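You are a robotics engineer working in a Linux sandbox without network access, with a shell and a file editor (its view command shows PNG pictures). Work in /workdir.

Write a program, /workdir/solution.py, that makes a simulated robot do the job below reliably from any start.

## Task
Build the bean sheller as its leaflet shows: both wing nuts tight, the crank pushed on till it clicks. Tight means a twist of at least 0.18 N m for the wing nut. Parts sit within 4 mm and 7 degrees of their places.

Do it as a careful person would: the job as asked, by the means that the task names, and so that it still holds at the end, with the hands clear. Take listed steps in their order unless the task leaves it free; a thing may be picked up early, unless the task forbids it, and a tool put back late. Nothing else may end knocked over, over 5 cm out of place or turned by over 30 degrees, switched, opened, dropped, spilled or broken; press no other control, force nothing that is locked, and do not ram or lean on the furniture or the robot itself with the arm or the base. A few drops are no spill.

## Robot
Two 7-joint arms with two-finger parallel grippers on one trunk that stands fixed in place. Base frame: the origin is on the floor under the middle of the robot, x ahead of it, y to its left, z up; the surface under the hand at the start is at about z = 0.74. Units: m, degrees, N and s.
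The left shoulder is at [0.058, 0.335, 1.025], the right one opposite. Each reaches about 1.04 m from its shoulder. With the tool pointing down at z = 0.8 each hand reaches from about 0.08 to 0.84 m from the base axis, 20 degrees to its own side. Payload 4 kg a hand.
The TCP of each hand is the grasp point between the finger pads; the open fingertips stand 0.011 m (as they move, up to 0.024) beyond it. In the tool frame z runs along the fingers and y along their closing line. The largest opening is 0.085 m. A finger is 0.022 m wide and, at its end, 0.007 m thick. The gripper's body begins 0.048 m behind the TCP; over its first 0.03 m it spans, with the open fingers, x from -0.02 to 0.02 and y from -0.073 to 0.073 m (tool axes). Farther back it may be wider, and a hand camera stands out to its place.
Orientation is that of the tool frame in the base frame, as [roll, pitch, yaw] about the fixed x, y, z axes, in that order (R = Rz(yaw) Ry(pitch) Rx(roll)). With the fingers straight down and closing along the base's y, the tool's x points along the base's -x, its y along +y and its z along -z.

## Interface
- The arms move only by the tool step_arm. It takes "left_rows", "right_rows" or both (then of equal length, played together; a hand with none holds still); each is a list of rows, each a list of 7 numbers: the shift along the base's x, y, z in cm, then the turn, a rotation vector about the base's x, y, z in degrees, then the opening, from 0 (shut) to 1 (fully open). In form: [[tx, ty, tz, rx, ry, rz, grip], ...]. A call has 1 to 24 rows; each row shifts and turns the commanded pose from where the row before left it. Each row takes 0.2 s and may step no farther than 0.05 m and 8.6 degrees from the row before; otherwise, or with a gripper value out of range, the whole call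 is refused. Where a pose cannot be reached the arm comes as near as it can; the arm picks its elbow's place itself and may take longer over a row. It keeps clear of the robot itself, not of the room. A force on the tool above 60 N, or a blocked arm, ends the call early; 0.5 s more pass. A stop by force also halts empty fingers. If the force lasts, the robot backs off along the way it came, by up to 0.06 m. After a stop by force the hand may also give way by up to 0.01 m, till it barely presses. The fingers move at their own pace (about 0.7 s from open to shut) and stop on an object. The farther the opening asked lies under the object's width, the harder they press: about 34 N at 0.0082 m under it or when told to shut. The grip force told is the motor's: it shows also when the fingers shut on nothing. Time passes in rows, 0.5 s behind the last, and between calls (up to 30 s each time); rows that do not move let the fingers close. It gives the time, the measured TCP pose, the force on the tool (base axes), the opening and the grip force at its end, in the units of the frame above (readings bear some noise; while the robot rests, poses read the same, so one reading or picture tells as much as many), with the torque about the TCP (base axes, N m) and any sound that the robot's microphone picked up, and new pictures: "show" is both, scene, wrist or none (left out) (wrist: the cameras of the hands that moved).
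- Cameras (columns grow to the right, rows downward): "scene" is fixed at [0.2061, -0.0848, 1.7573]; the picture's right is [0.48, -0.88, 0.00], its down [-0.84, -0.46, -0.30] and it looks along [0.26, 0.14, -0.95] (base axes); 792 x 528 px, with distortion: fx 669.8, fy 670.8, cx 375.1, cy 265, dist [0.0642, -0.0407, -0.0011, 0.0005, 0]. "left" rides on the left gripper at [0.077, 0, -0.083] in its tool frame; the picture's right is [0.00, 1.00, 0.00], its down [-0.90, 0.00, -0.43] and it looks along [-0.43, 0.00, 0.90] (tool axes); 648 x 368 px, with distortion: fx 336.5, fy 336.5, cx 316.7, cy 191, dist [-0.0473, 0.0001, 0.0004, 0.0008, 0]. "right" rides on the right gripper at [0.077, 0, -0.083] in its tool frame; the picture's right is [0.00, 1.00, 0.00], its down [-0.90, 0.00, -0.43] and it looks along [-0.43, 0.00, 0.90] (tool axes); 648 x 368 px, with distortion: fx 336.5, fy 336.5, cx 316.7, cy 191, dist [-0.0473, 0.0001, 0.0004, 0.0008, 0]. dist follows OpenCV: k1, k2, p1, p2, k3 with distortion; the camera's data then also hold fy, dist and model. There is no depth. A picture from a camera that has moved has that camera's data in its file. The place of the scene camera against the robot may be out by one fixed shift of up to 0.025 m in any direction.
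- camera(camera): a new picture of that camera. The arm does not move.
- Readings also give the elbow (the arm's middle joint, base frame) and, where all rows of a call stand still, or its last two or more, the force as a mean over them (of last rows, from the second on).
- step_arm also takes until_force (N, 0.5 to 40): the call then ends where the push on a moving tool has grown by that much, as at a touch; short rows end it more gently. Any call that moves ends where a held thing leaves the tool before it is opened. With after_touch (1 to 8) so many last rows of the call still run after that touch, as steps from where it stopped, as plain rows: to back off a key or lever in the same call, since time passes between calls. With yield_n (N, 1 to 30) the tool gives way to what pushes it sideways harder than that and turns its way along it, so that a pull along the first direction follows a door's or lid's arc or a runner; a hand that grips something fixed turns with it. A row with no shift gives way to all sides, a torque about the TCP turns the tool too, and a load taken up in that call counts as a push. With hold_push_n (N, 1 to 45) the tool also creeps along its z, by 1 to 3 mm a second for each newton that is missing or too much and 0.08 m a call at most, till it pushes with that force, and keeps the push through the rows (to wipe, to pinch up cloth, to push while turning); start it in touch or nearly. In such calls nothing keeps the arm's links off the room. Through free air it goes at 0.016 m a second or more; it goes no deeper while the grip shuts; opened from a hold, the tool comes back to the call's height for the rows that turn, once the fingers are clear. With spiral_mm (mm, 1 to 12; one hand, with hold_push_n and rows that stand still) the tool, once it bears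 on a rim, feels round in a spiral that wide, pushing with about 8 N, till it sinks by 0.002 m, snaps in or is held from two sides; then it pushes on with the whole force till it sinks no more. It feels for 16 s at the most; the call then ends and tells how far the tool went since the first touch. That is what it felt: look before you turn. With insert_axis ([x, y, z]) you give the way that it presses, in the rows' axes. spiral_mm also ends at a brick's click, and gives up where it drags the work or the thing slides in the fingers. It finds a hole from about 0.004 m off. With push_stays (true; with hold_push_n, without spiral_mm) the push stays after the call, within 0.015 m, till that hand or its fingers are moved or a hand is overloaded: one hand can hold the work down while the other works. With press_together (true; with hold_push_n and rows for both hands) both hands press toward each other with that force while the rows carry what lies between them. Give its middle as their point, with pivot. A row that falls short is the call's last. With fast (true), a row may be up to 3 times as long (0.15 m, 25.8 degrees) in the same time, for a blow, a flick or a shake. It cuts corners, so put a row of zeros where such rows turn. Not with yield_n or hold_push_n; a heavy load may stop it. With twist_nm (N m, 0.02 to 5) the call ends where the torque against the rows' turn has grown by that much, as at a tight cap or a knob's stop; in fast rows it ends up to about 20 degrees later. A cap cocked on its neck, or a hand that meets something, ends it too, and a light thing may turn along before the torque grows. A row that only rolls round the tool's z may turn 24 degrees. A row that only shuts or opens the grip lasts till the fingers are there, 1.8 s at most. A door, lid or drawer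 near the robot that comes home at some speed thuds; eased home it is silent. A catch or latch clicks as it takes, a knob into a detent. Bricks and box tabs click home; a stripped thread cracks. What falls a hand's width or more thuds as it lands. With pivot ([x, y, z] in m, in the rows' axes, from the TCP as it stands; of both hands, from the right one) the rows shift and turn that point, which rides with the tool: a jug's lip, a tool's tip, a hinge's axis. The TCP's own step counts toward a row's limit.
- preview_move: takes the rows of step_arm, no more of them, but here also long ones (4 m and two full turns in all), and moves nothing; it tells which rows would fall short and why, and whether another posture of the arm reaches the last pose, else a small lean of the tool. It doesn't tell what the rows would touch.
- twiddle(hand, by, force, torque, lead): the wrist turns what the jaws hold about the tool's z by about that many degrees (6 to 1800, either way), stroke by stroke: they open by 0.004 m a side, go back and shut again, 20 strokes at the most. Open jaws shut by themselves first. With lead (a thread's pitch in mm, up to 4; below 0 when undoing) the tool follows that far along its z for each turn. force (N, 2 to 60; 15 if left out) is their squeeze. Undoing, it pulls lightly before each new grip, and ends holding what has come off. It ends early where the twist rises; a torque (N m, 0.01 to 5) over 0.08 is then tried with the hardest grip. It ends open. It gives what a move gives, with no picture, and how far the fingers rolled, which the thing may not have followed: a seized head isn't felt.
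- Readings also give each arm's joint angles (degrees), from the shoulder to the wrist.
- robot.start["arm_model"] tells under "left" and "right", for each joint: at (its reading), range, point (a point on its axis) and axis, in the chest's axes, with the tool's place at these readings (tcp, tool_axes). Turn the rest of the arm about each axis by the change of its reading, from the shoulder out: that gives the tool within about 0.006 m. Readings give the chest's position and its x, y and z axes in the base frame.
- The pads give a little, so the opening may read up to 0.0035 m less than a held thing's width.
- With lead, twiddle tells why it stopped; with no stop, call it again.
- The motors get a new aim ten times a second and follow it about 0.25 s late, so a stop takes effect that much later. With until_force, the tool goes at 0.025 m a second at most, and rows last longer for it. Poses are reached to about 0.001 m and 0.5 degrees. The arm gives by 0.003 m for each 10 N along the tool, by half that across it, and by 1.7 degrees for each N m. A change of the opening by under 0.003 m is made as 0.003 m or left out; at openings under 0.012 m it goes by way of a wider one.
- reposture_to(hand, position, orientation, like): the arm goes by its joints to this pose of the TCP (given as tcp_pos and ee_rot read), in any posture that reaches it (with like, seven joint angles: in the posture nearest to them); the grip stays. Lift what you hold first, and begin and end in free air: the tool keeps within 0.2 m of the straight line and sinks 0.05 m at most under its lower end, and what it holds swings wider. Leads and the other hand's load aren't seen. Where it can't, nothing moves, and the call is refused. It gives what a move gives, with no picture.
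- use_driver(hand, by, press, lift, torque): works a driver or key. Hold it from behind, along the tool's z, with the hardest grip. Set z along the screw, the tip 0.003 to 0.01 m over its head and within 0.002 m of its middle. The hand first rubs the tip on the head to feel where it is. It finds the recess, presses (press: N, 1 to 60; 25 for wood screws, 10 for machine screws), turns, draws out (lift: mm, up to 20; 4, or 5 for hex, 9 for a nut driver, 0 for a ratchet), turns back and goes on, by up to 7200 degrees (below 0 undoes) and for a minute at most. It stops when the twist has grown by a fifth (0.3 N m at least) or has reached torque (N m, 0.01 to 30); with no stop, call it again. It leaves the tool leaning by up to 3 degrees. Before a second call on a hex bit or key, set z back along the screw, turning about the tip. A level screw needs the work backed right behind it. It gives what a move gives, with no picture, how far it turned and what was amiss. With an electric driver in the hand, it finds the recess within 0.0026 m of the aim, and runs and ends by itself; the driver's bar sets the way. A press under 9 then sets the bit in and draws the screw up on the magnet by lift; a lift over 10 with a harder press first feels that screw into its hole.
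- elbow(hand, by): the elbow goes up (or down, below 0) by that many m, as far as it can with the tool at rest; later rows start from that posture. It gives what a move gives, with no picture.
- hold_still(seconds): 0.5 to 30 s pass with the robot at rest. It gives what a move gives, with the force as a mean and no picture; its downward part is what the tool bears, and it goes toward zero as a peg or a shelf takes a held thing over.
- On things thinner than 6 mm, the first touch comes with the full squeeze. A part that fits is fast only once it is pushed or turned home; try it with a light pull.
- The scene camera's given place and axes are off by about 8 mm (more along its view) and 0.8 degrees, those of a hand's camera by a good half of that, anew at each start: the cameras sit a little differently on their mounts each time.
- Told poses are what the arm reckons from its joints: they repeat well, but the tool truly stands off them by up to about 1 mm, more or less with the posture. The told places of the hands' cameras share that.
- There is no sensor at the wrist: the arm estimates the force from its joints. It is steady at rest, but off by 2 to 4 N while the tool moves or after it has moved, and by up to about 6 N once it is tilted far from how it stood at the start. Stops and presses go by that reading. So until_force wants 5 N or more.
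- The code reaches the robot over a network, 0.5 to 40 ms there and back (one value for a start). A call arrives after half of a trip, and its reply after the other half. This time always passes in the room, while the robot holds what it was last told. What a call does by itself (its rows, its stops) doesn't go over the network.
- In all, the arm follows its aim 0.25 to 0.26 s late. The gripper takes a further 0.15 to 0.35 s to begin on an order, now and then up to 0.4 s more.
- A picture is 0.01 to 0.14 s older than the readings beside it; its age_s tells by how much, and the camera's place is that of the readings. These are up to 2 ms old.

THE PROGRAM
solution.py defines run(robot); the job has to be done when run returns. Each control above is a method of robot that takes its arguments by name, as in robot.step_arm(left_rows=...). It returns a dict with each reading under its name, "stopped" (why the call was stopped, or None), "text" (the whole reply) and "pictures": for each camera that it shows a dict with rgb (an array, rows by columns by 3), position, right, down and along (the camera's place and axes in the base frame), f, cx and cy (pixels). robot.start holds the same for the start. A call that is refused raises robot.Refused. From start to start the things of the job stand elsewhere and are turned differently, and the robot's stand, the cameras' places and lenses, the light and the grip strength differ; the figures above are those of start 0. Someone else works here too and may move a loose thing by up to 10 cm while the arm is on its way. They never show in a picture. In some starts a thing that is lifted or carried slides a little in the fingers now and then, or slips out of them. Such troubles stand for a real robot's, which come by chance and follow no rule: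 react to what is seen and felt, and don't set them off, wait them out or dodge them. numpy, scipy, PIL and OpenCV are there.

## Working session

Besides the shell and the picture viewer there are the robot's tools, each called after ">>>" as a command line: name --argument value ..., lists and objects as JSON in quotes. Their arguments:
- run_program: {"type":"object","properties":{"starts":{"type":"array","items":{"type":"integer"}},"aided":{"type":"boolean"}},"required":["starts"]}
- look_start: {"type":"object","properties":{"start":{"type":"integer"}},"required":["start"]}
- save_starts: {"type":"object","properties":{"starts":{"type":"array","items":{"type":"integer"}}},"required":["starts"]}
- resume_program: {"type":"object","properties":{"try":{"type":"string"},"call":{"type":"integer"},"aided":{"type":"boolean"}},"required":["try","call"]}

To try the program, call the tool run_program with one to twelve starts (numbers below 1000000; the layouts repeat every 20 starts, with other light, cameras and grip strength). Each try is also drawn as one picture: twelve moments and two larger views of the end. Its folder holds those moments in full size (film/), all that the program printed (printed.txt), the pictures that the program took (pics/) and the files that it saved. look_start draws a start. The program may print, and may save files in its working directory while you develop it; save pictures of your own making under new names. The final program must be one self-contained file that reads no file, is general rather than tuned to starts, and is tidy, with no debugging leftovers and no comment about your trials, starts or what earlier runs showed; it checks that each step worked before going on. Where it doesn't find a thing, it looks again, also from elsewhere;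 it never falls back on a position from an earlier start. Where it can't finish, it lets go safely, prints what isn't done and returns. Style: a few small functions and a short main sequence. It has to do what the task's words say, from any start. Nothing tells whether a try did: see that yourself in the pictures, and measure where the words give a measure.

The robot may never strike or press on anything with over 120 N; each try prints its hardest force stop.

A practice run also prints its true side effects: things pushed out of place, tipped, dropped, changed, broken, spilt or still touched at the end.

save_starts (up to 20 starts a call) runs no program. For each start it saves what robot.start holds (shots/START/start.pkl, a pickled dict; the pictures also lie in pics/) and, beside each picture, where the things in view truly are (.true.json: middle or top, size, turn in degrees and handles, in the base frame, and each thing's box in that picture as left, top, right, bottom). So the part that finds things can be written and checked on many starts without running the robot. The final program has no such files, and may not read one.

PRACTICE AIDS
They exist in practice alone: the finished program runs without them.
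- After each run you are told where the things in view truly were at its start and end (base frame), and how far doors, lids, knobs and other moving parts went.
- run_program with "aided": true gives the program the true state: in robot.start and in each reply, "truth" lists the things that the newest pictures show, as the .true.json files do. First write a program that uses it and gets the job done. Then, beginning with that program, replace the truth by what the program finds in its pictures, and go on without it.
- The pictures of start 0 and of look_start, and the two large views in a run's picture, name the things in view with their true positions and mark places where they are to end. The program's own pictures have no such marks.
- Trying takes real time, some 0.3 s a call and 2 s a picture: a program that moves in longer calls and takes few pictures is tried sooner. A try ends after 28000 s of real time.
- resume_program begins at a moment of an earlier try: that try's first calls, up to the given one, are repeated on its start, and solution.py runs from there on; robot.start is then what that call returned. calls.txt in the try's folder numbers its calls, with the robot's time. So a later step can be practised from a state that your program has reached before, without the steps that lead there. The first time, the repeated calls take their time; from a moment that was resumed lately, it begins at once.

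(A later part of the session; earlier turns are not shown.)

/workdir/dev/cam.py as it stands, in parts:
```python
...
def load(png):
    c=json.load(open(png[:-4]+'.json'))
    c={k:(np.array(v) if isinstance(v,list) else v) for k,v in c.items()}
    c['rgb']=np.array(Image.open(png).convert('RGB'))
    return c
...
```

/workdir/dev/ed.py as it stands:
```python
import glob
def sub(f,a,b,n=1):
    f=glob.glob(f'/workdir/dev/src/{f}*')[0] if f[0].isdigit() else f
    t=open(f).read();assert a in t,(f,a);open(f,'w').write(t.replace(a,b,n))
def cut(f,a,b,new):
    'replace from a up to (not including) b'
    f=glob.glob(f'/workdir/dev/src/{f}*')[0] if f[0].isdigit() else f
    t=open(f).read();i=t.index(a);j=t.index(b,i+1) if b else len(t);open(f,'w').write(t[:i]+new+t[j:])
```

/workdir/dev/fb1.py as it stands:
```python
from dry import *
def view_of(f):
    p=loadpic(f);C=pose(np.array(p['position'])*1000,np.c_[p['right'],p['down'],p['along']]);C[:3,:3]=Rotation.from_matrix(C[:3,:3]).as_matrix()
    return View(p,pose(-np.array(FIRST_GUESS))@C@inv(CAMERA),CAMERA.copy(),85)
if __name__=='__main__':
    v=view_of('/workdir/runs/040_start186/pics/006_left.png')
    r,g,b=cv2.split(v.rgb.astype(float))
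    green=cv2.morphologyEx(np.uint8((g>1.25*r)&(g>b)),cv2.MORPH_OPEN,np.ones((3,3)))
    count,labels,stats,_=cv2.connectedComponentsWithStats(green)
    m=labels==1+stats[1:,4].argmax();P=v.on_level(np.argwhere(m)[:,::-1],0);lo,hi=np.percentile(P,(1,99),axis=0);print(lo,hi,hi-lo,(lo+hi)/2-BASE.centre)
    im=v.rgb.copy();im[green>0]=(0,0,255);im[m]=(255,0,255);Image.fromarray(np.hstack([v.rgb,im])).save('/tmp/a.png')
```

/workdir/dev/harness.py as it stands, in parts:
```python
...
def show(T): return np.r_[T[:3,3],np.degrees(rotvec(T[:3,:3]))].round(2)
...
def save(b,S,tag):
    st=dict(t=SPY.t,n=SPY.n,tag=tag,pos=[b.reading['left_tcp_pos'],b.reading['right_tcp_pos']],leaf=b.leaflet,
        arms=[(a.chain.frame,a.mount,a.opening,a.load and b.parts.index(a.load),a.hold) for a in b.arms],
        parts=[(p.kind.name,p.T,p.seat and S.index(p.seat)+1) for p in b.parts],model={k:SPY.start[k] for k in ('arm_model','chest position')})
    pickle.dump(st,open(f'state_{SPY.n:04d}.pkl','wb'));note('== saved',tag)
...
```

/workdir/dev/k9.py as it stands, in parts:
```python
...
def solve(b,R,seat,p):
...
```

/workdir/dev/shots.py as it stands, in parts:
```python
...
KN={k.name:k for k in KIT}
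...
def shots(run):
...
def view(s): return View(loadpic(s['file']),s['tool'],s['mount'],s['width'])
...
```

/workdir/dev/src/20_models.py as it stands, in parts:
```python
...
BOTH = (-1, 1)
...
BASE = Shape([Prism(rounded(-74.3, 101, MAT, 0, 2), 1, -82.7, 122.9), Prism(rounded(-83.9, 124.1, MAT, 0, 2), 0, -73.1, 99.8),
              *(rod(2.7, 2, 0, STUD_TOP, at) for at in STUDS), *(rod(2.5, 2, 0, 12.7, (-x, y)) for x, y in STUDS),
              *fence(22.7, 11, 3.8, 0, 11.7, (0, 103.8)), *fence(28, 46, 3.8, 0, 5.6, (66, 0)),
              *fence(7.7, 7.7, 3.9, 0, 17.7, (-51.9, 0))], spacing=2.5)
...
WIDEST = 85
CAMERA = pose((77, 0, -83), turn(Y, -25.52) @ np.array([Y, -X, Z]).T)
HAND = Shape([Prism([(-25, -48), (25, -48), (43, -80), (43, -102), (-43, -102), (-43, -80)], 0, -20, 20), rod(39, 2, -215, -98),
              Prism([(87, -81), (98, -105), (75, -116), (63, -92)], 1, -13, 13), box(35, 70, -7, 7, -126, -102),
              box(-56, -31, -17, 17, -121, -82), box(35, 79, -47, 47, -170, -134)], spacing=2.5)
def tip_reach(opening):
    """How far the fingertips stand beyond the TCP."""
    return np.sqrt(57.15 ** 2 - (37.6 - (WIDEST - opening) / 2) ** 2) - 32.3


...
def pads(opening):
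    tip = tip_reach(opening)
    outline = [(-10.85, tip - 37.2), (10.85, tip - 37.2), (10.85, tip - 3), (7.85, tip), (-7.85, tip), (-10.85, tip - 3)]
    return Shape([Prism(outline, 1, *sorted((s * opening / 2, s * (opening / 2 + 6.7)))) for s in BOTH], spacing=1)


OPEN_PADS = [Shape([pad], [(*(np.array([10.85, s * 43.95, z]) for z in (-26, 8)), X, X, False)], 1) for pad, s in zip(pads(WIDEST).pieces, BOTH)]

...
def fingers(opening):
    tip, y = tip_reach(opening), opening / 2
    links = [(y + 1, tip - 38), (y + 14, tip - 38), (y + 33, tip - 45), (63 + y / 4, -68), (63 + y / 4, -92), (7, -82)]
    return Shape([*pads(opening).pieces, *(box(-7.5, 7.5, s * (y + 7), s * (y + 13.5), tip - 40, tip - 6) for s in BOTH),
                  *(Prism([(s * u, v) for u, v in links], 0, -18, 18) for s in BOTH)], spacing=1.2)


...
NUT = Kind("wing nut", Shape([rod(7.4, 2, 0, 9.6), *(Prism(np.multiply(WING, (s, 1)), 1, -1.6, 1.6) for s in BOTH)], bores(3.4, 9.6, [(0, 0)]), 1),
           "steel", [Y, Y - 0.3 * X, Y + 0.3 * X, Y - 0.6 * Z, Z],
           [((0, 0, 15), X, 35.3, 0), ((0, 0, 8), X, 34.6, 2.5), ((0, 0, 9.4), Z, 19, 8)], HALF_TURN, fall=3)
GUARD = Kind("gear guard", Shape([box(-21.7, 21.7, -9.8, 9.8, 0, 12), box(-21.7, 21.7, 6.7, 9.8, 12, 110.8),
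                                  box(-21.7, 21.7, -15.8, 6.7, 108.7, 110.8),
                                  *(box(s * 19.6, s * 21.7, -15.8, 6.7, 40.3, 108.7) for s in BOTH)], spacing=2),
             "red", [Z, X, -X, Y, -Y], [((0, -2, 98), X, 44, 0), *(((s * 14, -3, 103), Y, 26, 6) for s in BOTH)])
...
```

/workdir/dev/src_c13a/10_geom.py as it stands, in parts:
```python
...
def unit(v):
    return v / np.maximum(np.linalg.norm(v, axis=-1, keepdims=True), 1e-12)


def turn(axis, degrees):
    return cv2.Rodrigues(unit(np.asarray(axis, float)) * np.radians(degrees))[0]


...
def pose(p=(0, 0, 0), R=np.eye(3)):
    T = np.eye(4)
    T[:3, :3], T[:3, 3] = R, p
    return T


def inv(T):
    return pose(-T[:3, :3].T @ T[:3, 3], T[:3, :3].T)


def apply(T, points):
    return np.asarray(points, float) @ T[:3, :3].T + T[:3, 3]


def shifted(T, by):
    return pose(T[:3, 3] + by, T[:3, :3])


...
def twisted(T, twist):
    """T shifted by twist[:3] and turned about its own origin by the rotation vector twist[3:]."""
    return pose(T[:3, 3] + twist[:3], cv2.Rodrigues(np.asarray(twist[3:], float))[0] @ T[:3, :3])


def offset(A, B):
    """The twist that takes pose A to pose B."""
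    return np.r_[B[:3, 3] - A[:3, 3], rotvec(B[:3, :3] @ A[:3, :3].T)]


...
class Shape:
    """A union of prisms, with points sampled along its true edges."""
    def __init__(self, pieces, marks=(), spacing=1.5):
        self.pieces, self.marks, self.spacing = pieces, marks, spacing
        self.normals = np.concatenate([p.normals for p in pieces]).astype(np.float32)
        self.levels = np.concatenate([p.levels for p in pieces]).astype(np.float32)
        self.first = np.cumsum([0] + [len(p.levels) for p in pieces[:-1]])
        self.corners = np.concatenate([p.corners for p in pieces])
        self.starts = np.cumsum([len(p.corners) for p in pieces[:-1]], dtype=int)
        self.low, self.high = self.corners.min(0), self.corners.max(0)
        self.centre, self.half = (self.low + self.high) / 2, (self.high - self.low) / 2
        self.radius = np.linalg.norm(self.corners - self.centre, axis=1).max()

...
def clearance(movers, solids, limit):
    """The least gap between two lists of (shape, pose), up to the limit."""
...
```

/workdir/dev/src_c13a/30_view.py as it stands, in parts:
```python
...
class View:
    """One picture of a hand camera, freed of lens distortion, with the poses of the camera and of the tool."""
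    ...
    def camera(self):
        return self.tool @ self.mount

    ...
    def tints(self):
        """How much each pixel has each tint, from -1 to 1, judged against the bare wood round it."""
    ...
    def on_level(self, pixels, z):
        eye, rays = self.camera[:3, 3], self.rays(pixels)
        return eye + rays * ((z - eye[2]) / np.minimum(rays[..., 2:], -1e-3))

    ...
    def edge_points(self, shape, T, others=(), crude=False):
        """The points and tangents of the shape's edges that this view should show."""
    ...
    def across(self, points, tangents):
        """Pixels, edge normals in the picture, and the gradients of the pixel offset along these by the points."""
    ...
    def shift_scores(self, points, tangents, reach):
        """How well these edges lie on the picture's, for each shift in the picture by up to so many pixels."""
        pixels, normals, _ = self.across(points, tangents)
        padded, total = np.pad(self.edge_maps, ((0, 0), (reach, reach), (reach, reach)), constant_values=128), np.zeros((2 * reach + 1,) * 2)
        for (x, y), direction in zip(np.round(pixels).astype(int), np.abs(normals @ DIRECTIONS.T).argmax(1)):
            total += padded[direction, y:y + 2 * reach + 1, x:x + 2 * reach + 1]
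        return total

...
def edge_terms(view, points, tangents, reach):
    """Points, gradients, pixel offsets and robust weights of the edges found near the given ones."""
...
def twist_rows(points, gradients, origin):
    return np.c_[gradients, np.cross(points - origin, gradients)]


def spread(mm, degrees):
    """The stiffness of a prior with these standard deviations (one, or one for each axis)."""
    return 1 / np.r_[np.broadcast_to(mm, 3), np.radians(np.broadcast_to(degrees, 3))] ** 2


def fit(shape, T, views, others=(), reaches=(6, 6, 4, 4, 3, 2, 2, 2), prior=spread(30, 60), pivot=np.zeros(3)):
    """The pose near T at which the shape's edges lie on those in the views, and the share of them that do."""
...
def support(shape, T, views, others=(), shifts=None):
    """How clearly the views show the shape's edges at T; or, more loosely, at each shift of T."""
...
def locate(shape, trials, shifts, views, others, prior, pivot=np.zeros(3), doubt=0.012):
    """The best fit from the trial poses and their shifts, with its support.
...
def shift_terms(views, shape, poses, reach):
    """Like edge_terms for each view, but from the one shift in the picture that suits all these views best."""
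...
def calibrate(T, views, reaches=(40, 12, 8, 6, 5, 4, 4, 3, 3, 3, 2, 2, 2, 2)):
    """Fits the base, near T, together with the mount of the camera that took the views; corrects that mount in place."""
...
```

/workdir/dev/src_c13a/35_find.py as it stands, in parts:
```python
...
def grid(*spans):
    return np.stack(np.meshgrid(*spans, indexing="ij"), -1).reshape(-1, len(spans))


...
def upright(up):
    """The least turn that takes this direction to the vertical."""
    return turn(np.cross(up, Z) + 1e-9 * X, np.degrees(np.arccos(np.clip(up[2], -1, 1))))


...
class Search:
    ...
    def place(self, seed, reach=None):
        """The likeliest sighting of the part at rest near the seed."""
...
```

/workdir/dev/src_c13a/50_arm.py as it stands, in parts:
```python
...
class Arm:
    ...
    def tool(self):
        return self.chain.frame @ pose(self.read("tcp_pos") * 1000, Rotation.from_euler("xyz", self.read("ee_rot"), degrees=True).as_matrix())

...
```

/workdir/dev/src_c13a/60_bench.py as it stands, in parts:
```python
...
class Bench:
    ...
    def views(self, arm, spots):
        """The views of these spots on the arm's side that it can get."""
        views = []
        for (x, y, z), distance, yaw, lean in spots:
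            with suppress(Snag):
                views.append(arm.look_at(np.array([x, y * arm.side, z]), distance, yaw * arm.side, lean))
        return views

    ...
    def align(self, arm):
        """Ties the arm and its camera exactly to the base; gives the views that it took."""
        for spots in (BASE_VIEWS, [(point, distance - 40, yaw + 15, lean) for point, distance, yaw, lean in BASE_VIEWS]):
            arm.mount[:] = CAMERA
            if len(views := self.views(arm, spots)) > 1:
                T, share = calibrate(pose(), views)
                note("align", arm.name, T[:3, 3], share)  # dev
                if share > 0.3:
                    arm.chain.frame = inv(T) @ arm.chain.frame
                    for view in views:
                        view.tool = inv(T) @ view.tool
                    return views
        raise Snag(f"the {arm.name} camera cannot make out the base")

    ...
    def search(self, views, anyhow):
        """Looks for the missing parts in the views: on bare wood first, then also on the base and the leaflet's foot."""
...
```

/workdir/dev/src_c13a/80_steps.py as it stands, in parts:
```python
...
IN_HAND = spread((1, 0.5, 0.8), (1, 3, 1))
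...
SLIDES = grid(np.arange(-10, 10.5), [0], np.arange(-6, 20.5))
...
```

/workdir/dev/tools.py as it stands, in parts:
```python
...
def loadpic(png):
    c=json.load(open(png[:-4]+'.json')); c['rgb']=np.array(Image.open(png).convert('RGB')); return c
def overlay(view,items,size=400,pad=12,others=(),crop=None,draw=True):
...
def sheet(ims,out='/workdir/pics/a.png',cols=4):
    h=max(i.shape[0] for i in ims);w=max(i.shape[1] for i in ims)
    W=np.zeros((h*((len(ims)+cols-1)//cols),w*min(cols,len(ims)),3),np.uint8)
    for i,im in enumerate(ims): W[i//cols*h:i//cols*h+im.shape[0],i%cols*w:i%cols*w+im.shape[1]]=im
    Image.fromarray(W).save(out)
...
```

View /tmp/a.png

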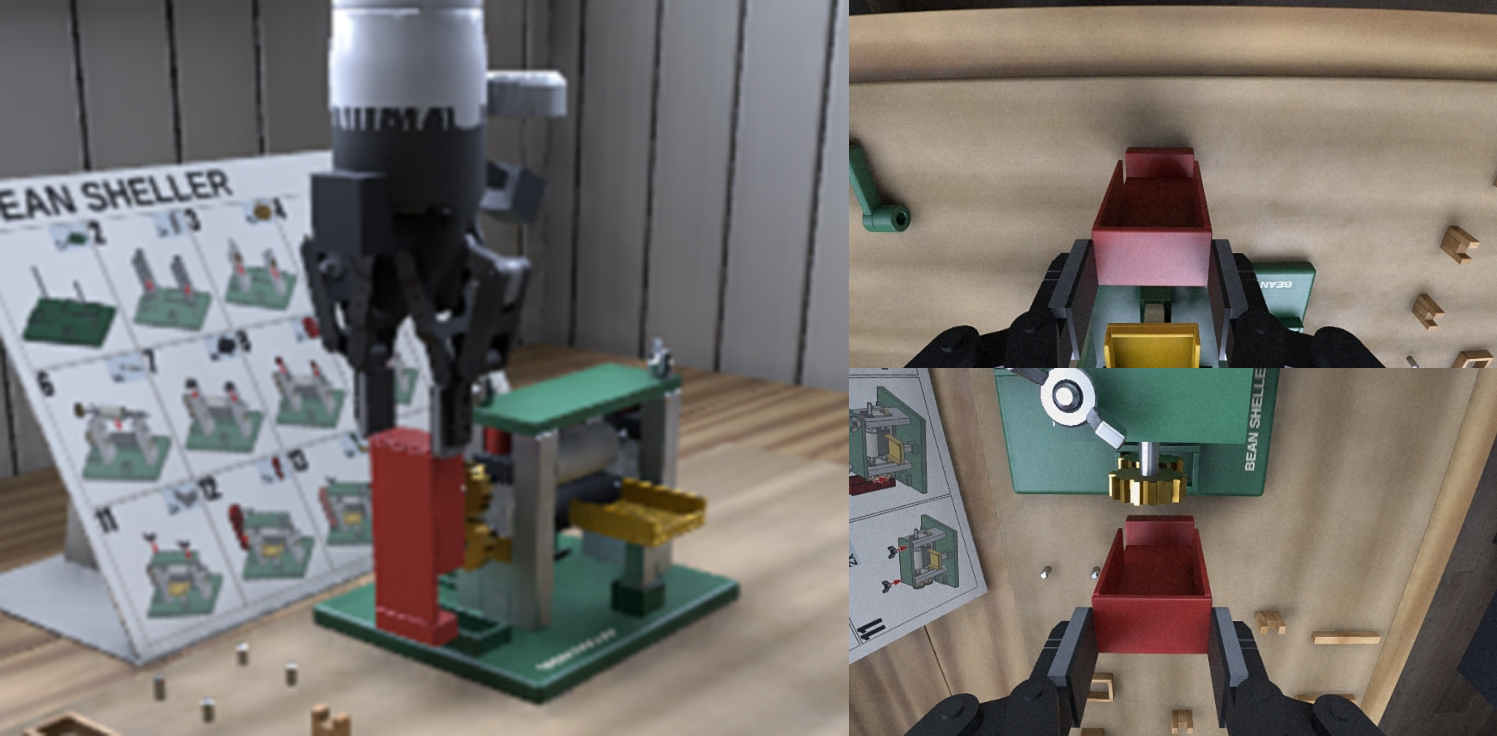

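```bash
cd /workdir/dev; cat > g189.py <<'E'
from fb1 import *
src('80',g=globals())
num=lambda f:int(f.split('/')[-1].split('_')[0])
def mount_of(run,arm):
    F=sorted(glob.glob(f'/workdir/runs/{run}/pics/*_left.png'),key=num)[1:];v=view_of(F[0])
    r,g,b=cv2.split(v.rgb.astype(float));green=cv2.morphologyEx(np.uint8((g>1.25*r)&(g>b)),cv2.MORPH_OPEN,np.ones((3,3)))
    count,labels,stats,_=cv2.connectedComponentsWithStats(green);P=v.on_level(np.argwhere(labels==1+stats[1:,4].argmax())[:,::-1],0);lo,hi=np.percentile(P,(1,99),axis=0)
    sh=(BASE.centre-(lo+hi)/2)*(1,1,0)
    V=[view_of(f) for f in (F[1:4] if arm=='left' else sorted(glob.glob(f'/workdir/runs/{run}/pics/*_right.png'),key=num)[1:4])];m=CAMERA.copy()
    for v in V: v.mount=m;v.tool=shifted(v.tool,sh)
    return V,m
if __name__=='__main__':
    V,m=mount_of('040_start189','left');print(calibrate(pose(),V)[1],show(inv(CAMERA)@m));ims=[]
    for i in (1422,1427):
        v=View(loadpic(f'/workdir/runs/040_start189/pics/{i}_left.png'),pose(),m,43.5)
        H=inv(pose((0,-2,98),np.c_[-Y,-X,-Z])@pose((0,0,14-tip_reach(44))));shape=GUARD.shape;pinch=Z*12
        swings = sorted(np.arange(-8, 9) * np.clip(90 / shape.radius, 1.5, 3), key=abs)
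        trials = [pose(pinch, turn(Y, swing)) @ pose(-pinch) @ H for swing in swings]
        ims.append(overlay(v,[(shape,H)],450,crop=(310,220,130)))
        for S,d in ((SLIDES,0.012),(grid(np.arange(-10, 10.5), [0], np.arange(-6, 30.5)),0.0)):
            T,seen=locate(shape,trials,S,[v],[],IN_HAND,apply(inv(H),pinch),d);print(i,show(pose(-pinch)@T@inv(H)@pose(pinch)),seen);ims.append(overlay(v,[(shape,T)],450,crop=(310,220,130)))
    sheet(ims,'/tmp/a.png',3)
E
python3 g189.py
```

```text
0.6289843506795891 [ 5.  -2.8 -2.8 -0.6  0.1  0. ]
1422 [ 0.9  0.2 -0.8  0.2 -0.3  0.2] 0.1629927
1422 [ 1.4  0.1 22.1 -0.8 -0.1  0.1] 0.412005
1427 [ 1.5  0.2 22.3 -0.7 -0.1  0. ] 0.4159
1427 [ 1.2  0.2 22.7 -0.7 -0.   0. ] 0.41767502
```

View /tmp/a.png

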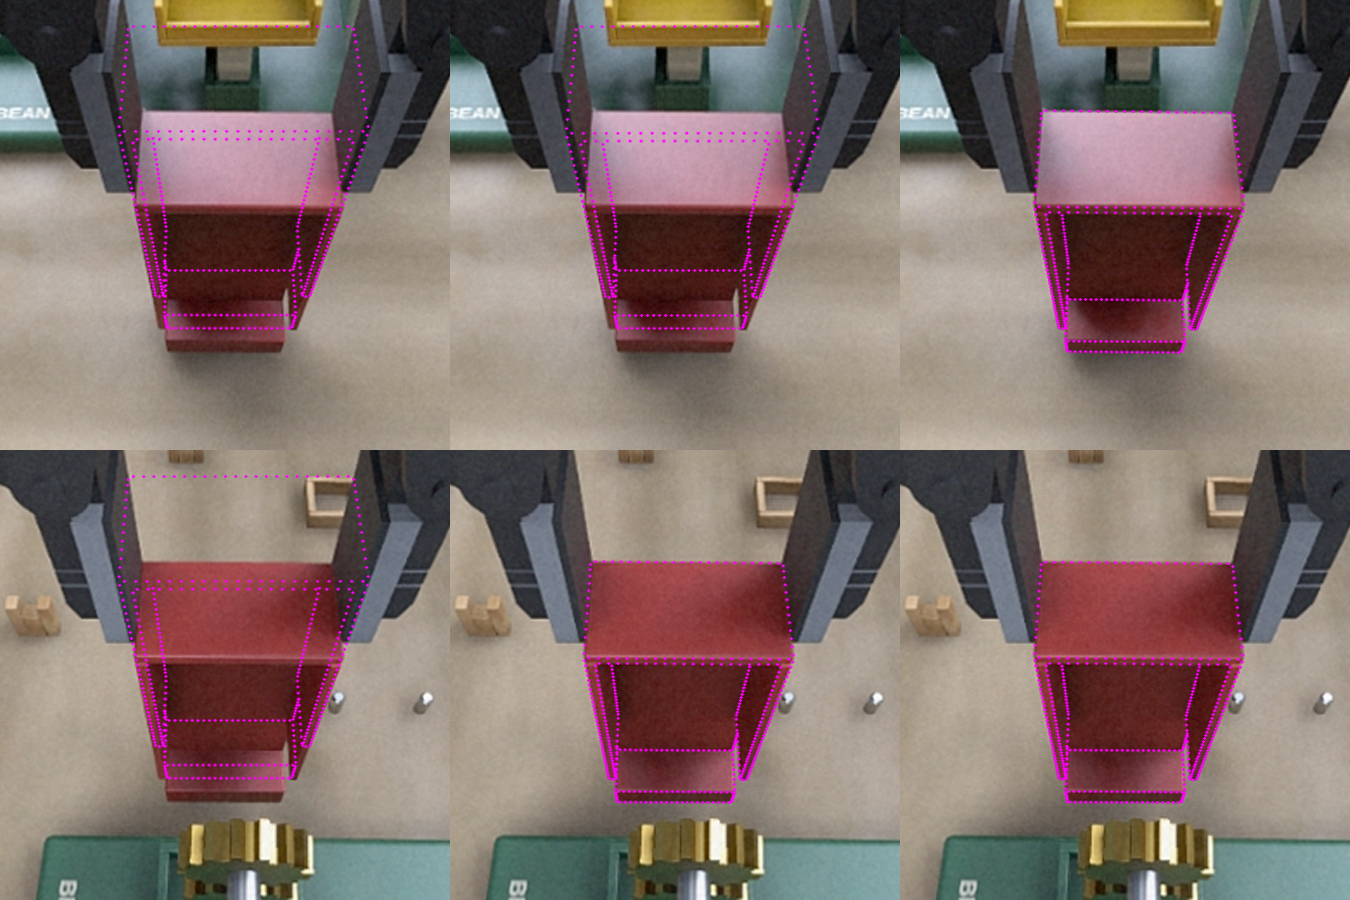

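```bash
cd /workdir/runs; python3 - <<'E'
import glob,re,numpy as np,pickle
n=0
for f in sorted(glob.glob('0[23]*/log.txt')):
    last=''
    for l in open(f):
        if '] move' in l: last=' '.join(l.split()[3:5])
        if 'in hand' in l:
            n+=1;v=np.array(re.search(r'in hand \[(.*?)\]',l).group(1).split(),float)
            if np.linalg.norm(v[:3])>5: print(f[:12],last,l.strip()[:150])
print(n)
c=0
for f in sorted(glob.glob('*/shots.pkl')):
    with open(f,'rb') as o:
        k=0
        try:
            while 1: k+=bool(pickle.load(o)['load'])
        except EOFError: pass
    c+=k
print(c)
E
cd ../dev; cat shots.py; cat i1.py | head -40; df -h /workdir | tail -1
```

```text
024_start28/ side frame [97 352s] in hand [-0.67  0.08 21.95 -0.14  0.12 -0.07] 0.51 60.0 TRUE [ 0.6  0.4 -0.2] tilt 1 vs 0
030_start77/ side frame [102 426s] in hand [ 0.02  0.03  5.04  0.26 -0.21 -0.06] 0.51 60.2 TRUE [ 1.1  0.7 -1. ] tilt 0 vs 0
031_start100 pod pan [709 1787s] in hand [ 0.49 -0.26  7.07  0.02 -0.6   0.21] 0.4 2.8
031_start118 feed chute [631 1478s] in hand [ 0.05  0.1  11.68  0.07 -1.21 -0.14] 0.42 56.0
1307
2005
from tools import *
src('10','20','30','35',g=globals())
KN={k.name:k for k in KIT}
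def show(T): return np.r_[T[:3,3],np.degrees(rotvec(T[:3,:3]))].round(2)
def shots(run):
    run=run if run[0]=='/' else '/workdir/runs/'+run
    S=[];f=open(run+'/shots.pkl','rb')
    while True:
        try: S.append(pickle.load(f))
        except EOFError: break
    fs=[p for p in sorted(glob.glob(run+'/pics/*t.png'),key=lambda p:int(os.path.basename(p).split('_')[0]))][-len(S):]
    for s,p in zip(S,fs): s['file']=p
    return {s['n']:s for s in S}
def view(s): return View(loadpic(s['file']),s['tool'],s['mount'],s['width'])
def draw(s,k=1.4,model=True,crop=None):
    v=view(s);im=cv2.resize(v.rgb,None,fx=k,fy=k,interpolation=cv2.INTER_CUBIC)
    items=[(BASE,pose())]+[(KN[n].shape,T) for n,T in s['parts']]+([(KN[s['load']].shape,s['tool']@s['hold'])] if s['load'] else [])
    if model:
        for it in items:
            for p in (v.project(v.edge_points(*it,[o for o in items if o is not it])[0])+.5)*k-.5: cv2.circle(im,(int(p[0]*8),int(p[1]*8)),6,(255,0,255),-1,cv2.LINE_AA,3)
    if crop: im=im[int(crop[1]*k):int(crop[3]*k),int(crop[0]*k):int(crop[2]*k)].copy()
    cv2.putText(im,str(s['n']),(5,20),0,.7,(255,255,0),2)
    return im
if __name__=='__main__':
    import sys
    a=sys.argv[1:];model='m' in a;a=[x for x in a if x!='m'];ims=[]
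    for x in a:
        if '_' in x: S=shots(x)
        else: ims.append(draw(S[max(n for n in S if n<=int(x))],1.2 if len(a)<7 else .8,model))
    sheet(ims,cols=2 if len(a)<7 else 3)
from shots import *
import re,sys
src('70',g=globals())
ON_BASE = spread((1, 1, 0.7), 0.2);PLAY = grid(np.arange(-1.5, 2), np.arange(-1.5, 2), [0])
def insp(views,kind,T,others):
    shape=kind.shape;centre=apply(T,shape.centre)
    trials = [shifted(T, Z * z) for z in range(0, kind.fall + 12, 2)]
    trials += [pose(centre + Z * 2.6, turn(X, s * 3)) @ pose(-centre) @ T for s in BOTH if shape.radius > 50]
    found, seen = locate(shape, trials, PLAY, views, others, spread((0.8, 0.8, 2), 2), shape.centre, 0.003)
    s=Search(kind,views,others);sums,full=s.evidence(found,range(len(views)))
    return f"{seen:.2f} up {apply(found-T,shape.corners)[:,2].max():5.1f} tint {sums[1,0]/full[1]:.2f}"
def one(run):
    S=shots(run);ns=sorted(S);out=[];SE=seats()
    N=[int(m.group(1)) for m in re.finditer(r'\[(\d+) \d+s\] seated',open(f'/workdir/runs/{run}/log.txt').read())]
    st=pickle.load(open(sorted(glob.glob(f'/workdir/runs/{run}/state_*'))[-1],'rb'))
    P={i-1:(KN[n],T) for n,T,i in st['parts'] if i}
    if 12 in P: P[12]=(PAN,pose((66,0,0)))
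    def vs(i):
        V=[view(S[n]) for n in ns[ns.index(N[i])-1:ns.index(N[i])+1]]
        for v in V: v.tool=inv(fit(BASE,pose(),[v],[(P[j][0].shape,P[j][1]) for j in range(i+1)],prior=ON_BASE,pivot=apply(P[i][1],P[i][0].shape.centre))[0])@v.tool
        return V
    prev={2:0,3:1,5:2,6:3,8:5,9:6,10:8,11:9,4:3,7:4,14:7,13:7,12:7}
    for i in range(15):
        oth=lambda k:[(BASE,pose())]+[(P[j][0].shape,P[j][1]) for j in range(k)]
        kind,T=P[i];V=vs(i)
        l=f"{i:2d} {kind.name:14s} {run[9:]:3s} good {insp(V,kind,T,oth(i))} | low4 {insp(V,kind,shifted(T,-Z*4),oth(i))}"
        if i in prev: l+=f" | absent {insp(vs(prev[i]),kind,T,oth(prev[i]+1))}"
        out.append(l)
    return out
if __name__=='__main__':
    from multiprocessing import Pool
    cv2.setNumThreads(1)
    with Pool(2) as p: print('\n'.join(sorted(sum(p.map(one,[f'012_start{s}' for s in (0,21,22,23,36,6)]),[]))))
/dev/vda        252G  2.7G   79G   4% /
```

```bash
cd /workdir/dev; grep -n "def upright" -A6 src/*.py; grep -n "def grid" -A4 src/*.py; cat > ih1.py <<'E'
from shots import *
import re,sys
IN_HAND = spread((1, 0.5, 0.8), (1, 3, 1))
OLD=grid(np.arange(-10, 10.5), [0], np.arange(-6, 20.5));NEW=grid(np.arange(-10, 10.5), [0], np.arange(-8, 30.5))
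def cands(shape,trials,shifts,views,others,prior,pivot,cap):
    scores=np.array([support(shape,T,views,others,shifts) for T in trials])-0.004*np.minimum(cap,np.linalg.norm(shifts,axis=1))
    starts=[trials[0],*(shifted(trials[k],shifts[scores[k].argmax()]) for k in np.argsort(-scores.max(1))[:3])]
    fits=[fit(shape,T,views,others,(5,4,3,3,2,2),prior,pivot)[0] for T in starts]
    return [(T,support(shape,T,views,others),np.linalg.norm(apply(T-trials[0],shape.corners),axis=1).mean()) for T in fits]
def measure(s,v,H,new):
    kind=KN[s['load']];shape=kind.held;pinch=Z*12;tool=s['tool']
    swings=sorted(np.arange(-8,9)*np.clip(90/shape.radius,1.5,3),key=abs)
    trials=[pose(pinch,turn(Y,a))@pose(-pinch)@H for a in swings]+[H@pose(R=turn(Z,a)) for a in range(-24,25,6) if kind is NUT]
    fx=[(BASE,pose())]+[(KN[n].shape,T) for (n,T),q in zip(s['parts'],s['seated']) if q]
    others=[(o,inv(tool)@T) for o,T in fx if clearance([(fingers(round(s['width'])),tool),(HAND,tool)],[(o,T)],25)<25]
    S=NEW@upright(unit(-tool[2,:3]*(1,0,1))) if new else OLD
    return cands(shape,trials,S,[v],others,IN_HAND,apply(inv(H),pinch),10 if new else 99)
def one(a):
    i,s=a;v=view(s);v.tool=pose();rng=np.random.default_rng(i);d=rng.uniform(8,26)
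    down=unit(-s['tool'][2,:3]*(1,0,1));H=shifted(s['hold'],-down*d)
    return dict(f=s['file'],kind=s['load'],d=d,H=H,w=s['width'],old0=measure(s,v,s['hold'],0),new0=measure(s,v,s['hold'],1),old1=measure(s,v,H,0),new1=measure(s,v,H,1))
if __name__=='__main__':
    from multiprocessing import Pool
    cv2.setNumThreads(1)
    A=[s for r in sorted(glob.glob('/workdir/runs/0[23]*/shots.pkl')) for s in shots(r[:-10]).values() if s['load'] and 'seated' in s and 'file' in s]
    print(len(A));rng=np.random.default_rng(0);A=[A[i] for i in rng.permutation(len(A))[:int(sys.argv[1])]]
    with Pool(2) as p: R=p.map(one,list(enumerate(A)),8)
    pickle.dump(R,open('ih1.pkl','wb'))
E
time timeout 570 python3 ih1.py 700
```

```text
src/35_find.py:20:def upright(up):
src/35_find.py-21-    """The least turn that takes this direction to the vertical."""
src/35_find.py-22-    return turn(np.cross(up, Z) + 1e-9 * X, np.degrees(np.arccos(np.clip(up[2], -1, 1))))
src/35_find.py-23-
src/35_find.py-24-
src/35_find.py-25-def resting(kind, R, point, level):
src/35_find.py-26-    """The pose with the middle of the tinted pieces over the point and the lowest corner on the level."""
src/35_find.py:5:def grid(*spans):
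src/35_find.py-6-    return np.stack(np.meshgrid(*spans, indexing="ij"), -1).reshape(-1, len(spans))
src/35_find.py-7-
src/35_find.py-8-
src/35_find.py-9-def smooth(image, sigma):
0
real	0m1.334s
user	0m1.363s
sys	0m0.142s
```

```bash
cd /workdir/dev; for r in ../runs/0[23]*; do [ -f $r/shots.pkl ] && echo -n "$(basename $r):$(ls $r/pics/*.png 2>/dev/null | wc -l) "; done; python3 - <<'E'
from shots import *
S=shots('031_start100');s=list(S.values())[50];print(s.keys())
E
```

```text
020_start36:0 021_start36:0 022_start36:0 023_start36:0 024_start0:0 024_start22:0 024_start23:0 024_start27:0 024_start28:0 024_start36:0 025_start41:0 025_start45:0 025_start49:0 025_start51:0 025_start52:0 025_start53:0 026_start62:0 026_start64:0 026_start67:0 027_start70:0 027_start72:0 030_start74:0 030_start77:0 031_start100:0 031_start103:0 031_start108:0 031_start114:0 031_start115:0 031_start118:0 035_start121:0 035_start124:0 035_start126:0 035_start129:0 035_start131:0 035_start133:0 035_start136:0 035_start139:0 dict_keys(['n', 'arm', 'tool', 'mount', 'width', 'load', 'hold', 'truth', 'leaf', 'seated', 'parts'])
```

```bash
cd /workdir; mkdir -p keep; for r in runs/039_* runs/040_*; do mkdir -p keep/$(basename $r); cp -r $r/pics keep/$(basename $r)/; done; du -sh keep
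```

```text
839M	keep
```

>>> save_starts --starts '[1000,1001,1002,1003,1004,1005,1006,1007,1008,1009,1010,1011,1012,1013,1014,1015,1016,1017,1018,1019]'

```text
shots/1000: start.pkl, pics/000_scene.true.json, pics/000_right.true.json, pics/000_left.true.json
shots/1001: start.pkl, pics/000_scene.true.json, pics/000_right.true.json, pics/000_left.true.json
shots/1002: start.pkl, pics/000_scene.true.json, pics/000_right.true.json, pics/000_left.true.json
shots/1003: start.pkl, pics/000_scene.true.json, pics/000_right.true.json, pics/000_left.true.json
shots/1004: start.pkl, pics/000_scene.true.json, pics/000_right.true.json, pics/000_left.true.json
shots/1005: start.pkl, pics/000_scene.true.json, pics/000_right.true.json, pics/000_left.true.json
shots/1006: start.pkl, pics/000_scene.true.json, pics/000_right.true.json, pics/000_left.true.json
shots/1007: start.pkl, pics/000_scene.true.json, pics/000_right.true.json, pics/000_left.true.json
shots/1008: start.pkl, pics/000_scene.true.json, pics/000_right.true.json, pics/000_left.true.json
shots/1009: start.pkl, pics/000_scene.true.json, pics/000_right.true.json, pics/000_left.true.json
shots/1010: start.pkl, pics/000_scene.true.json, pics/000_right.true.json, pics/000_left.true.json
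shots/1011: start.pkl, pics/000_scene.true.json, pics/000_right.true.json, pics/000_left.true.json
shots/1012: start.pkl, pics/000_scene.true.json, pics/000_right.true.json, pics/000_left.true.json
shots/1013: start.pkl, pics/000_scene.true.json, pics/000_right.true.json, pics/000_left.true.json
shots/1014: start.pkl, pics/000_scene.true.json, pics/000_right.true.json, pics/000_left.true.json
shots/1015: start.pkl, pics/000_scene.true.json, pics/000_right.true.json, pics/000_left.true.json
shots/1016: start.pkl, pics/000_scene.true.json, pics/000_right.true.json, pics/000_left.true.json
shots/1017: start.pkl, pics/000_scene.true.json, pics/000_right.true.json, pics/000_left.true.json
shots/1018: start.pkl, pics/000_scene.true.json, pics/000_right.true.json, pics/000_left.true.json
shots/1019: start.pkl, pics/000_scene.true.json, pics/000_right.true.json, pics/000_left.true.json
```

```bash
cd /workdir/dev; grep -n "OPEN_PADS\|shift_terms\|shift_scores" src/*.py | cut -c1-120
```

```text
src/20_models.py:58:OPEN_PADS = [Shape([pad], [(*(np.array([10.85, s * 43.95, z]) for z in (-26, 8)), X, X, False)], 1) 
src/30_view.py:139:    def shift_scores(self, points, tangents, reach):
src/30_view.py:219:def shift_terms(views, shape, poses, reach):
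src/30_view.py:222:    scores = sum(view.shift_scores(*seen, reach) for view, seen in zip(views, edges))
src/30_view.py:234:            base = [shift_terms([view], BASE, [T], reach)[0] for view in views]
src/30_view.py:235:            tips = [shift_terms(views, pad, [view.tool for view in views], reach) for pad in OPEN_PAD
src/30_view.py:238:            tips = [[edge_terms(view, *view.edge_points(pad, view.tool), reach) for view in views] fo
```

```bash
cd /workdir/dev; cat > cal13.py <<'E'
from fb1 import *
num=lambda f:int(f.split('/')[-1].split('_')[0])
def setup(run,arm):
    F=sorted(glob.glob(f'{run}/pics/*_left.png'),key=num)[1:];v=view_of(F[0])
    r,g,b=cv2.split(v.rgb.astype(float));green=cv2.morphologyEx(np.uint8((g>1.25*r)&(g>b)),cv2.MORPH_OPEN,np.ones((3,3)))
    count,labels,stats,_=cv2.connectedComponentsWithStats(green);P=v.on_level(np.argwhere(labels==1+stats[1:,4].argmax())[:,::-1],0);lo,hi=np.percentile(P,(1,99),axis=0)
    sh=(BASE.centre-(lo+hi)/2)*(1,1,0)
    V=[view_of(f) for f in (F[1:4] if arm=='left' else F[4:7] if arm=='again' else sorted(glob.glob(f'{run}/pics/*_right.png'),key=num)[1:4])];m=CAMERA.copy()
    for v in V: v.mount=m;v.tool=shifted(v.tool,sh)
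    return V,m,sh
JOBS=[(r,a) for r in sorted(glob.glob('/workdir/keep/*')) for a in ('left','again' if r.endswith('186') else 'right')]
def one(j):
    V,m,sh=setup(*j);t0=time.time()
    T,share=calibrate(pose(),V) if sys.argv[1]=='old' else calibrate(V)
    return np.r_[T[:3,3]-sh,np.degrees(T[1,0]),offset(pose(),inv(CAMERA)@m)*np.repeat([1,57.3],3),share,time.time()-t0]
if __name__=='__main__':
    from multiprocessing import Pool
    cv2.setNumThreads(1)
    with Pool(2) as p: R=np.array(p.map(one,JOBS))
    np.save(f'cal13_{sys.argv[1]}.npy',R);O=np.load('cal13_old.npy')
    for j,r,o in zip(JOBS,R,O): print(j[0][-3:],j[1][0],r,np.abs(r-o)[:10].max().round(2))
E
python3 cal13.py old > /dev/null; python3 - <<'E'
from ed import *
cut('30','def shift_terms(',None,'''def shift_terms(view, points, tangents, reach):
    """Like edge_terms, but from the one shift in the picture that suits all these edges best."""
    scores, (_, normals, gradients) = view.shift_scores(points, tangents, reach), view.across(points, tangents)
    shift = np.array(np.unravel_index(scores.argmax(), scores.shape))[::-1] - reach
    return points, gradients, normals @ shift, np.full(len(points), 0.3)


def mount_by_fingers(views):
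    """The mount of the camera that took the views, shifted so that the open pads are where the views show them."""
    scores = [sum(support(OPEN_PADS, view.tool, [view], shifts=-shifts @ view.camera[:3, :3].T) for view in views)
              for shifts in np.array_split(MOUNT_SHIFTS, 10)]
    return views[0].mount @ pose(MOUNT_SHIFTS[np.concatenate(scores).argmax()])


def calibrate(views, reaches=(60, 20, 8, 6, 5, 4, 4, 3, 3, 3, 2, 2, 2, 2)):
    """Fits the base together with the mount of the camera that took the views; corrects that mount in place."""
    T, mount = pose(), views[0].mount
    mount[:] = mount_by_fingers(views)
    stiffness = np.r_[spread((30, 30, 5), (0.05, 0.05, 5)), spread(5, 0.6)]
    for reach in reaches:
        base = [(shift_terms if reach > 6 else edge_terms)(view, *view.edge_points(BASE, T), reach) for view in views]
        tips = [edge_terms(view, *view.edge_points(OPEN_PADS, view.tool), min(reach, 6)) for view in views]
        H, g = np.diag(stiffness), stiffness * np.r_[offset(T, pose()), offset(mount, CAMERA)]
        for terms in (base, tips):
            for view, (points, gradients, offsets, weights) in zip(views, terms):
                by_camera = twist_rows(points, gradients, view.camera[:3, 3]) @ np.kron(np.eye(2), view.tool[:3, :3])
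                J = np.c_[twist_rows(points, gradients, T[:3, 3]) * (terms is base), -by_camera]
                JW = J.T * weights * (0.2 if terms is base else 0.4 / len(views))
                H, g = H + JW @ J, g + JW @ offsets
        step = np.linalg.solve(H, g)
        T, mount[:] = twisted(T, step[:6]), twisted(mount, step[6:])
    return T, np.concatenate([weights for *_, weights in base]).mean()
''')
sub('30','''np.float32)


def packed''','''np.float32)
MOUNT_SHIFTS = grid(*[range(-16, 17)] * 3) * (1.2, 1.2, 2.4)


def packed''')
sub('20','''OPEN_PADS = [Shape([pad], [(*(np.array([10.85, s * 43.95, z]) for z in (-26, 8)), X, X, False)], 1) for pad, s in zip(pads(WIDEST).pieces, BOTH)]''',
'''OPEN_PADS = Shape(pads(WIDEST).pieces, [(*(np.array([10.85, s * 43.95, z]) for z in (-26, 8)), X, X, False) for s in BOTH], 1)''')
g='''def grid(*spans):
    return np.stack(np.meshgrid(*spans, indexing="ij"), -1).reshape(-1, len(spans))


'''
sub('35',g,'');sub('10','def turn(',g+'def turn(')
sub('60','calibrate(pose(), views)','calibrate(views)')
E
python3 cal13.py new
```

```text
161 l [ -29.17 -110.89   -0.39   -0.12    2.11   -0.44   -1.14   -0.32   -0.33   -0.16    0.6     4.01] 0.0
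161 r [ -26.45 -110.61   -0.69   -0.02    1.04    3.6     5.06    0.01   -0.1     0.21    0.52    3.31] 0.0
164 l [-24.9  -60.73  -0.14   0.04  -3.09  -1.1   -0.08  -0.49  -0.03   0.08   0.54   3.61] 0.01
164 r [-28.54 -59.06   0.07   0.13   0.09  -1.87  -1.87  -0.07   0.13   0.11   0.57   2.91] 0.0
166 l [73.35 36.98  0.66 -0.01 -1.13  0.72  2.46 -0.16 -0.29  0.28  0.59  4.33] 0.0
166 r [72.39 41.47 -0.26 -0.02  5.6   5.87  1.51 -0.41  0.47 -0.1   0.61  3.21] 0.01
168 l [ -26.99 -111.37   -0.48    0.11   -1.61    3.63    6.91    0.38    0.27    0.22    0.63    2.64] 0.0
168 r [ -26.81 -108.87    0.24    0.02    1.5    -0.83    9.38   -0.16   -0.35    0.15    0.57    3.08] 0.0
171 l [ 23.42 -11.38  -0.22   0.09   1.03  -2.4    6.89  -0.04  -0.12   0.07   0.63   2.36] 0.01
171 r [22.52 -9.89  0.09  0.29 -0.67 -2.39 -5.09 -0.03  0.1  -0.02  0.52  2.96] 0.0
174 l [-76.5  -58.44   0.27   0.07   2.74   1.77  -1.68   0.03   0.23   0.14   0.61   2.77] 0.0
174 r [-76.87 -61.01   0.03   0.06   1.6    2.29   9.61   0.05   0.05  -0.27   0.61   2.17] 0.02
177 l [-78.63  39.91  -0.41   0.05  -1.16   1.04   1.68   0.09  -0.21  -0.18   0.57   2.84] 0.0
177 r [-75.89  41.99   0.11   0.09  -5.33   5.    -2.77   0.2   -0.53   0.36   0.58   2.81] 0.0
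186 l [72.27 41.01 -0.34  0.21  3.17 -6.39 19.24  0.    0.2   0.24  0.54  2.61] 12.71
186 a [72.36 40.96 -0.74  0.16  3.38 -6.54 19.41 -0.06  0.09  0.27  0.57  2.59] 6.67
189 l [21.67 90.11  0.77  0.08  4.97 -2.83 -2.82 -0.57  0.12  0.    0.63  2.19] 0.0
189 r [24.2  90.26  0.48  0.04 -1.74 -2.14  1.6   0.2   0.33 -0.31  0.62  2.5 ] 0.1
191 l [21.38 -8.72 -1.34 -0.03 -0.05  1.69 -5.5  -0.11 -0.05 -0.19  0.51  2.88] 0.01
191 r [ 24.48 -10.54  -0.05   0.08  -1.88   1.6    3.94   0.08  -0.04  -0.     0.52   2.34] 0.0
193 l [21.88 40.08  0.14 -0.01 -3.42  5.48 -0.91 -0.33  0.31 -0.06  0.63  3.17] 0.0
193 r [24.92 39.73  0.2  -0.08 -1.46  2.45 -2.2   0.1   0.26  0.24  0.57  3.1 ] 0.0
195 l [-76.88  41.08  -0.24   0.03  -1.51   3.2   -0.58   0.15   0.24  -0.46   0.59   2.73] 0.0
195 r [-76.83  37.    -0.15  -0.03   2.51   3.73   4.16   0.06   0.02  -0.24   0.6    2.41] 0.02
196 l [23.32 88.16 -0.63 -0.16 -3.52 -0.24 -5.06  0.07  0.15 -0.3   0.58  2.25] 0.0
196 r [22.39 91.96  0.    0.04 -0.79 -2.89 -2.95  0.11  0.47 -0.09  0.59  3.01] 0.01
198 l [-75.58  38.96  -0.02  -0.12  -0.49   3.9    0.8    0.1    0.2    0.02   0.51   3.3 ] 0.0
198 r [-76.84  43.4    0.54   0.25   5.    -5.33   4.51  -0.06   0.21  -0.29   0.47   2.04] 0.01
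199 l [-74.71 -60.04   0.16  -0.08   1.01   0.73  -1.34   0.24   0.76  -0.1    0.6    2.45] 0.0
199 r [-78.69 -61.32  -0.05  -0.08  -7.21   1.28   2.47  -0.12   0.27   0.18   0.55   3.9 ] 0.0
```

```bash
cd /workdir/dev; cat > cal13b.py <<'E'
from cal13 import *
def single(f):
    v=view_of(f);return np.r_[(inv(CAMERA)@mount_by_fingers([v]))[:3,3],v.K[0,0]]
def pert(a):
    k,j=a;rng=np.random.default_rng(k);V,m,sh=setup(*j);m[:]=m@pose(rng.uniform(-1,1,3)*(9,9,16),turn(rng.normal(size=3),1.0));e=rng.uniform(-1,1,3)*(32,32,0)
    for v in V: v.tool=shifted(v.tool,e)
    T,share=calibrate(V);return np.r_[T[:3,3]-sh-e,np.degrees(T[1,0]),offset(pose(),inv(CAMERA)@m)*np.repeat([1,57.3],3),share]
if __name__=='__main__':
    from multiprocessing import Pool
    cv2.setNumThreads(1)
    F=sorted(glob.glob('/workdir/shots/*/pics/000_[lr]*t.png'))+glob.glob('/workdir/keep/*186/pics/000_[lr]*t.png')
    with Pool(2) as p:
        R=np.array(p.map(single,F));print(len(R),R.std(0),np.abs(R).max(0),R[-2:],np.sort(R[:,2]).round())
        R=np.array(p.map(pert,list(enumerate(JOBS))));print(np.abs(R-np.load('cal13_new.npy')[:,:11]).max(1))
E
time python3 cal13b.py
cat > fb3.py <<'E'
from cal13 import *
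N=np.load('cal13_new.npy')
def est(v,mode):
    r,g,b=cv2.split(v.rgb.astype(float))
    m=(g>1.25*r)&(g>b) if mode==0 else v.tints['green']>mode
    green=cv2.morphologyEx(np.uint8(m),cv2.MORPH_OPEN,np.ones((3,3)))
    count,labels,stats,_=cv2.connectedComponentsWithStats(green)
    if count<2: return np.zeros(4)
    P=v.on_level(np.argwhere(labels==1+stats[1:,4].argmax())[:,::-1],0);lo,hi=np.percentile(P,(1,99),axis=0)
    return np.r_[((lo+hi)/2-BASE.centre)[:2],(hi-lo)[:2]]
for k,(run,a) in enumerate(JOBS):
    if a!='left': continue
    f=sorted(glob.glob(f'{run}/pics/*_left.png'),key=num)[1];out=[]
    for mode in (0,30):
      for cast in ((1,1,1),(1.1,1,.9),(.9,1,1.1)):
        v=view_of(f);v.rgb=np.uint8(np.clip(v.rgb*np.array(cast),0,255));out.append((est(v,mode)-np.r_[N[k,:2],175,208]).round().astype(int))
    print(run[-3:],*out)
E
python3 fb3.py
```

```text
82 [2.99 2.7  5.56 0.  ] [  9.6   7.2  19.2 336.5] [[  3.6  -6.   19.2 336.5]
 [  0.    2.4  -2.4 336.5]] [-10. -10. -10. -10. -10.  -7.  -7.  -7.  -7.  -7.  -5.  -5.  -5.  -5.  -5.  -5.  -5.  -5.  -2.  -2.  -2.  -2.  -2.  -2.  -2.  -2.  -2.  -2.  -2.  -0.  -0.  -0.  -0.
  -0.  -0.   0.   0.   0.   0.   0.   0.   0.   0.   0.   0.   0.   0.   0.   0.   2.   2.   2.   2.   2.   2.   5.   5.   5.   5.   5.   5.   5.   5.   5.   5.   5.
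   5.   5.   7.   7.   7.   7.   7.   7.   7.   7.   7.   7.  10.  12.  12.  19.]
[0.01 0.2  0.01 0.   0.   0.01 0.02 0.04 0.01 1.48 0.01 0.01 0.01 0.   0.49 1.23 0.3  2.48 0.01 1.16 0.   0.   1.54 0.02 0.02 5.67 0.   0.03 0.72 0.  ]
161 [-3  1 -6 -5] [-4  1 -7 -7] [-36  22 -67 -45] [-3  1 -5 -5] [-3  1 -5 -5] [-3  1 -5 -5]
164 [-3  3 -5 -4] [-3  4 -7 -6] [-138 -210 -148 -180] [-2  3 -4 -5] [-2  3 -4 -5] [-2  3 -4 -5]
166 [-4  3 -3 -3] [-4  3 -4 -4] [-14   8 -20 -10] [-3  4 -2 -3] [-3  4 -2 -3] [-3  4 -2 -3]
168 [-2 -2 -1  0] [-3 -1 -2 -2] [-3 -2 -1 -1] [-2 -1 -1  0] [-2 -1 -1  0] [-2 -1 -1  0]
171 [ 0 -1 -1 -1] [-1  0 -3 -2] [-24  -1 -48   1] [ 0 -1 -2 -1] [ 0 -1 -2 -1] [ 0 -1 -2 -1]
174 [-1 -4 -5 -5] [-1 -3 -6 -7] [ -42 -111 -159 -160] [-1 -4 -5 -5] [-1 -4 -5 -5] [-1 -4 -5 -5]
177 [-2  3 -4 -4] [-2  3 -5 -5] [-3  4 -4 -5] [-1  3 -4 -4] [-1  3 -4 -3] [-1  3 -4 -4]
186 [ 0 -2 -7  5] [-36  -2 -79   5] [-186  256 -115 -110] [ 6 -1  6  5] [ 6 -1  6  5] [ 6 -1  6  5]
189 [-17  -7 -33  -5] [-21  -8 -42  -6] [-40   2 -78 -22] [-3 -7 -6 -6] [-3 -7 -6 -6] [-3 -7 -6 -6]
191 [-4  0 -7 -8] [-4  1 -8 -9] [-4  2 -6 -9] [-4  0 -7 -8] [-4  0 -7 -8] [-4  1 -7 -8]
193 [-9  0 -5 -6] [-9  0 -7 -7] [-30   2 -46  -8] [-9  0 -5 -6] [-9  0 -5 -6] [-9  0 -5 -6]
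195 [-2 -1 -6 -6] [-2  0 -7 -8] [-10   1 -21  -8] [-2  0 -5 -6] [-2  0 -5 -6] [-2  0 -5 -6]
196 [ 1  0 -6 -6] [ 0  0 -7 -7] [ 0  0 -4 -5] [ 1  0 -5 -6] [ 1  0 -5 -6] [ 1  0 -5 -6]
198 [-3 -2 -4 -5] [-3 -2 -6 -6] [  8  -1 -31  -8] [-3 -2 -4 -5] [-3 -2 -4 -5] [-3 -2 -4 -5]
199 [ 2 -6 -4 -5] [ 1 -6 -5 -6] [ 1 -6 -4 -4] [ 2 -6 -4 -4] [ 2 -6 -4 -4] [ 2 -6 -4 -4]
real	0m55.706s
user	1m36.379s
sys	0m6.256s
```

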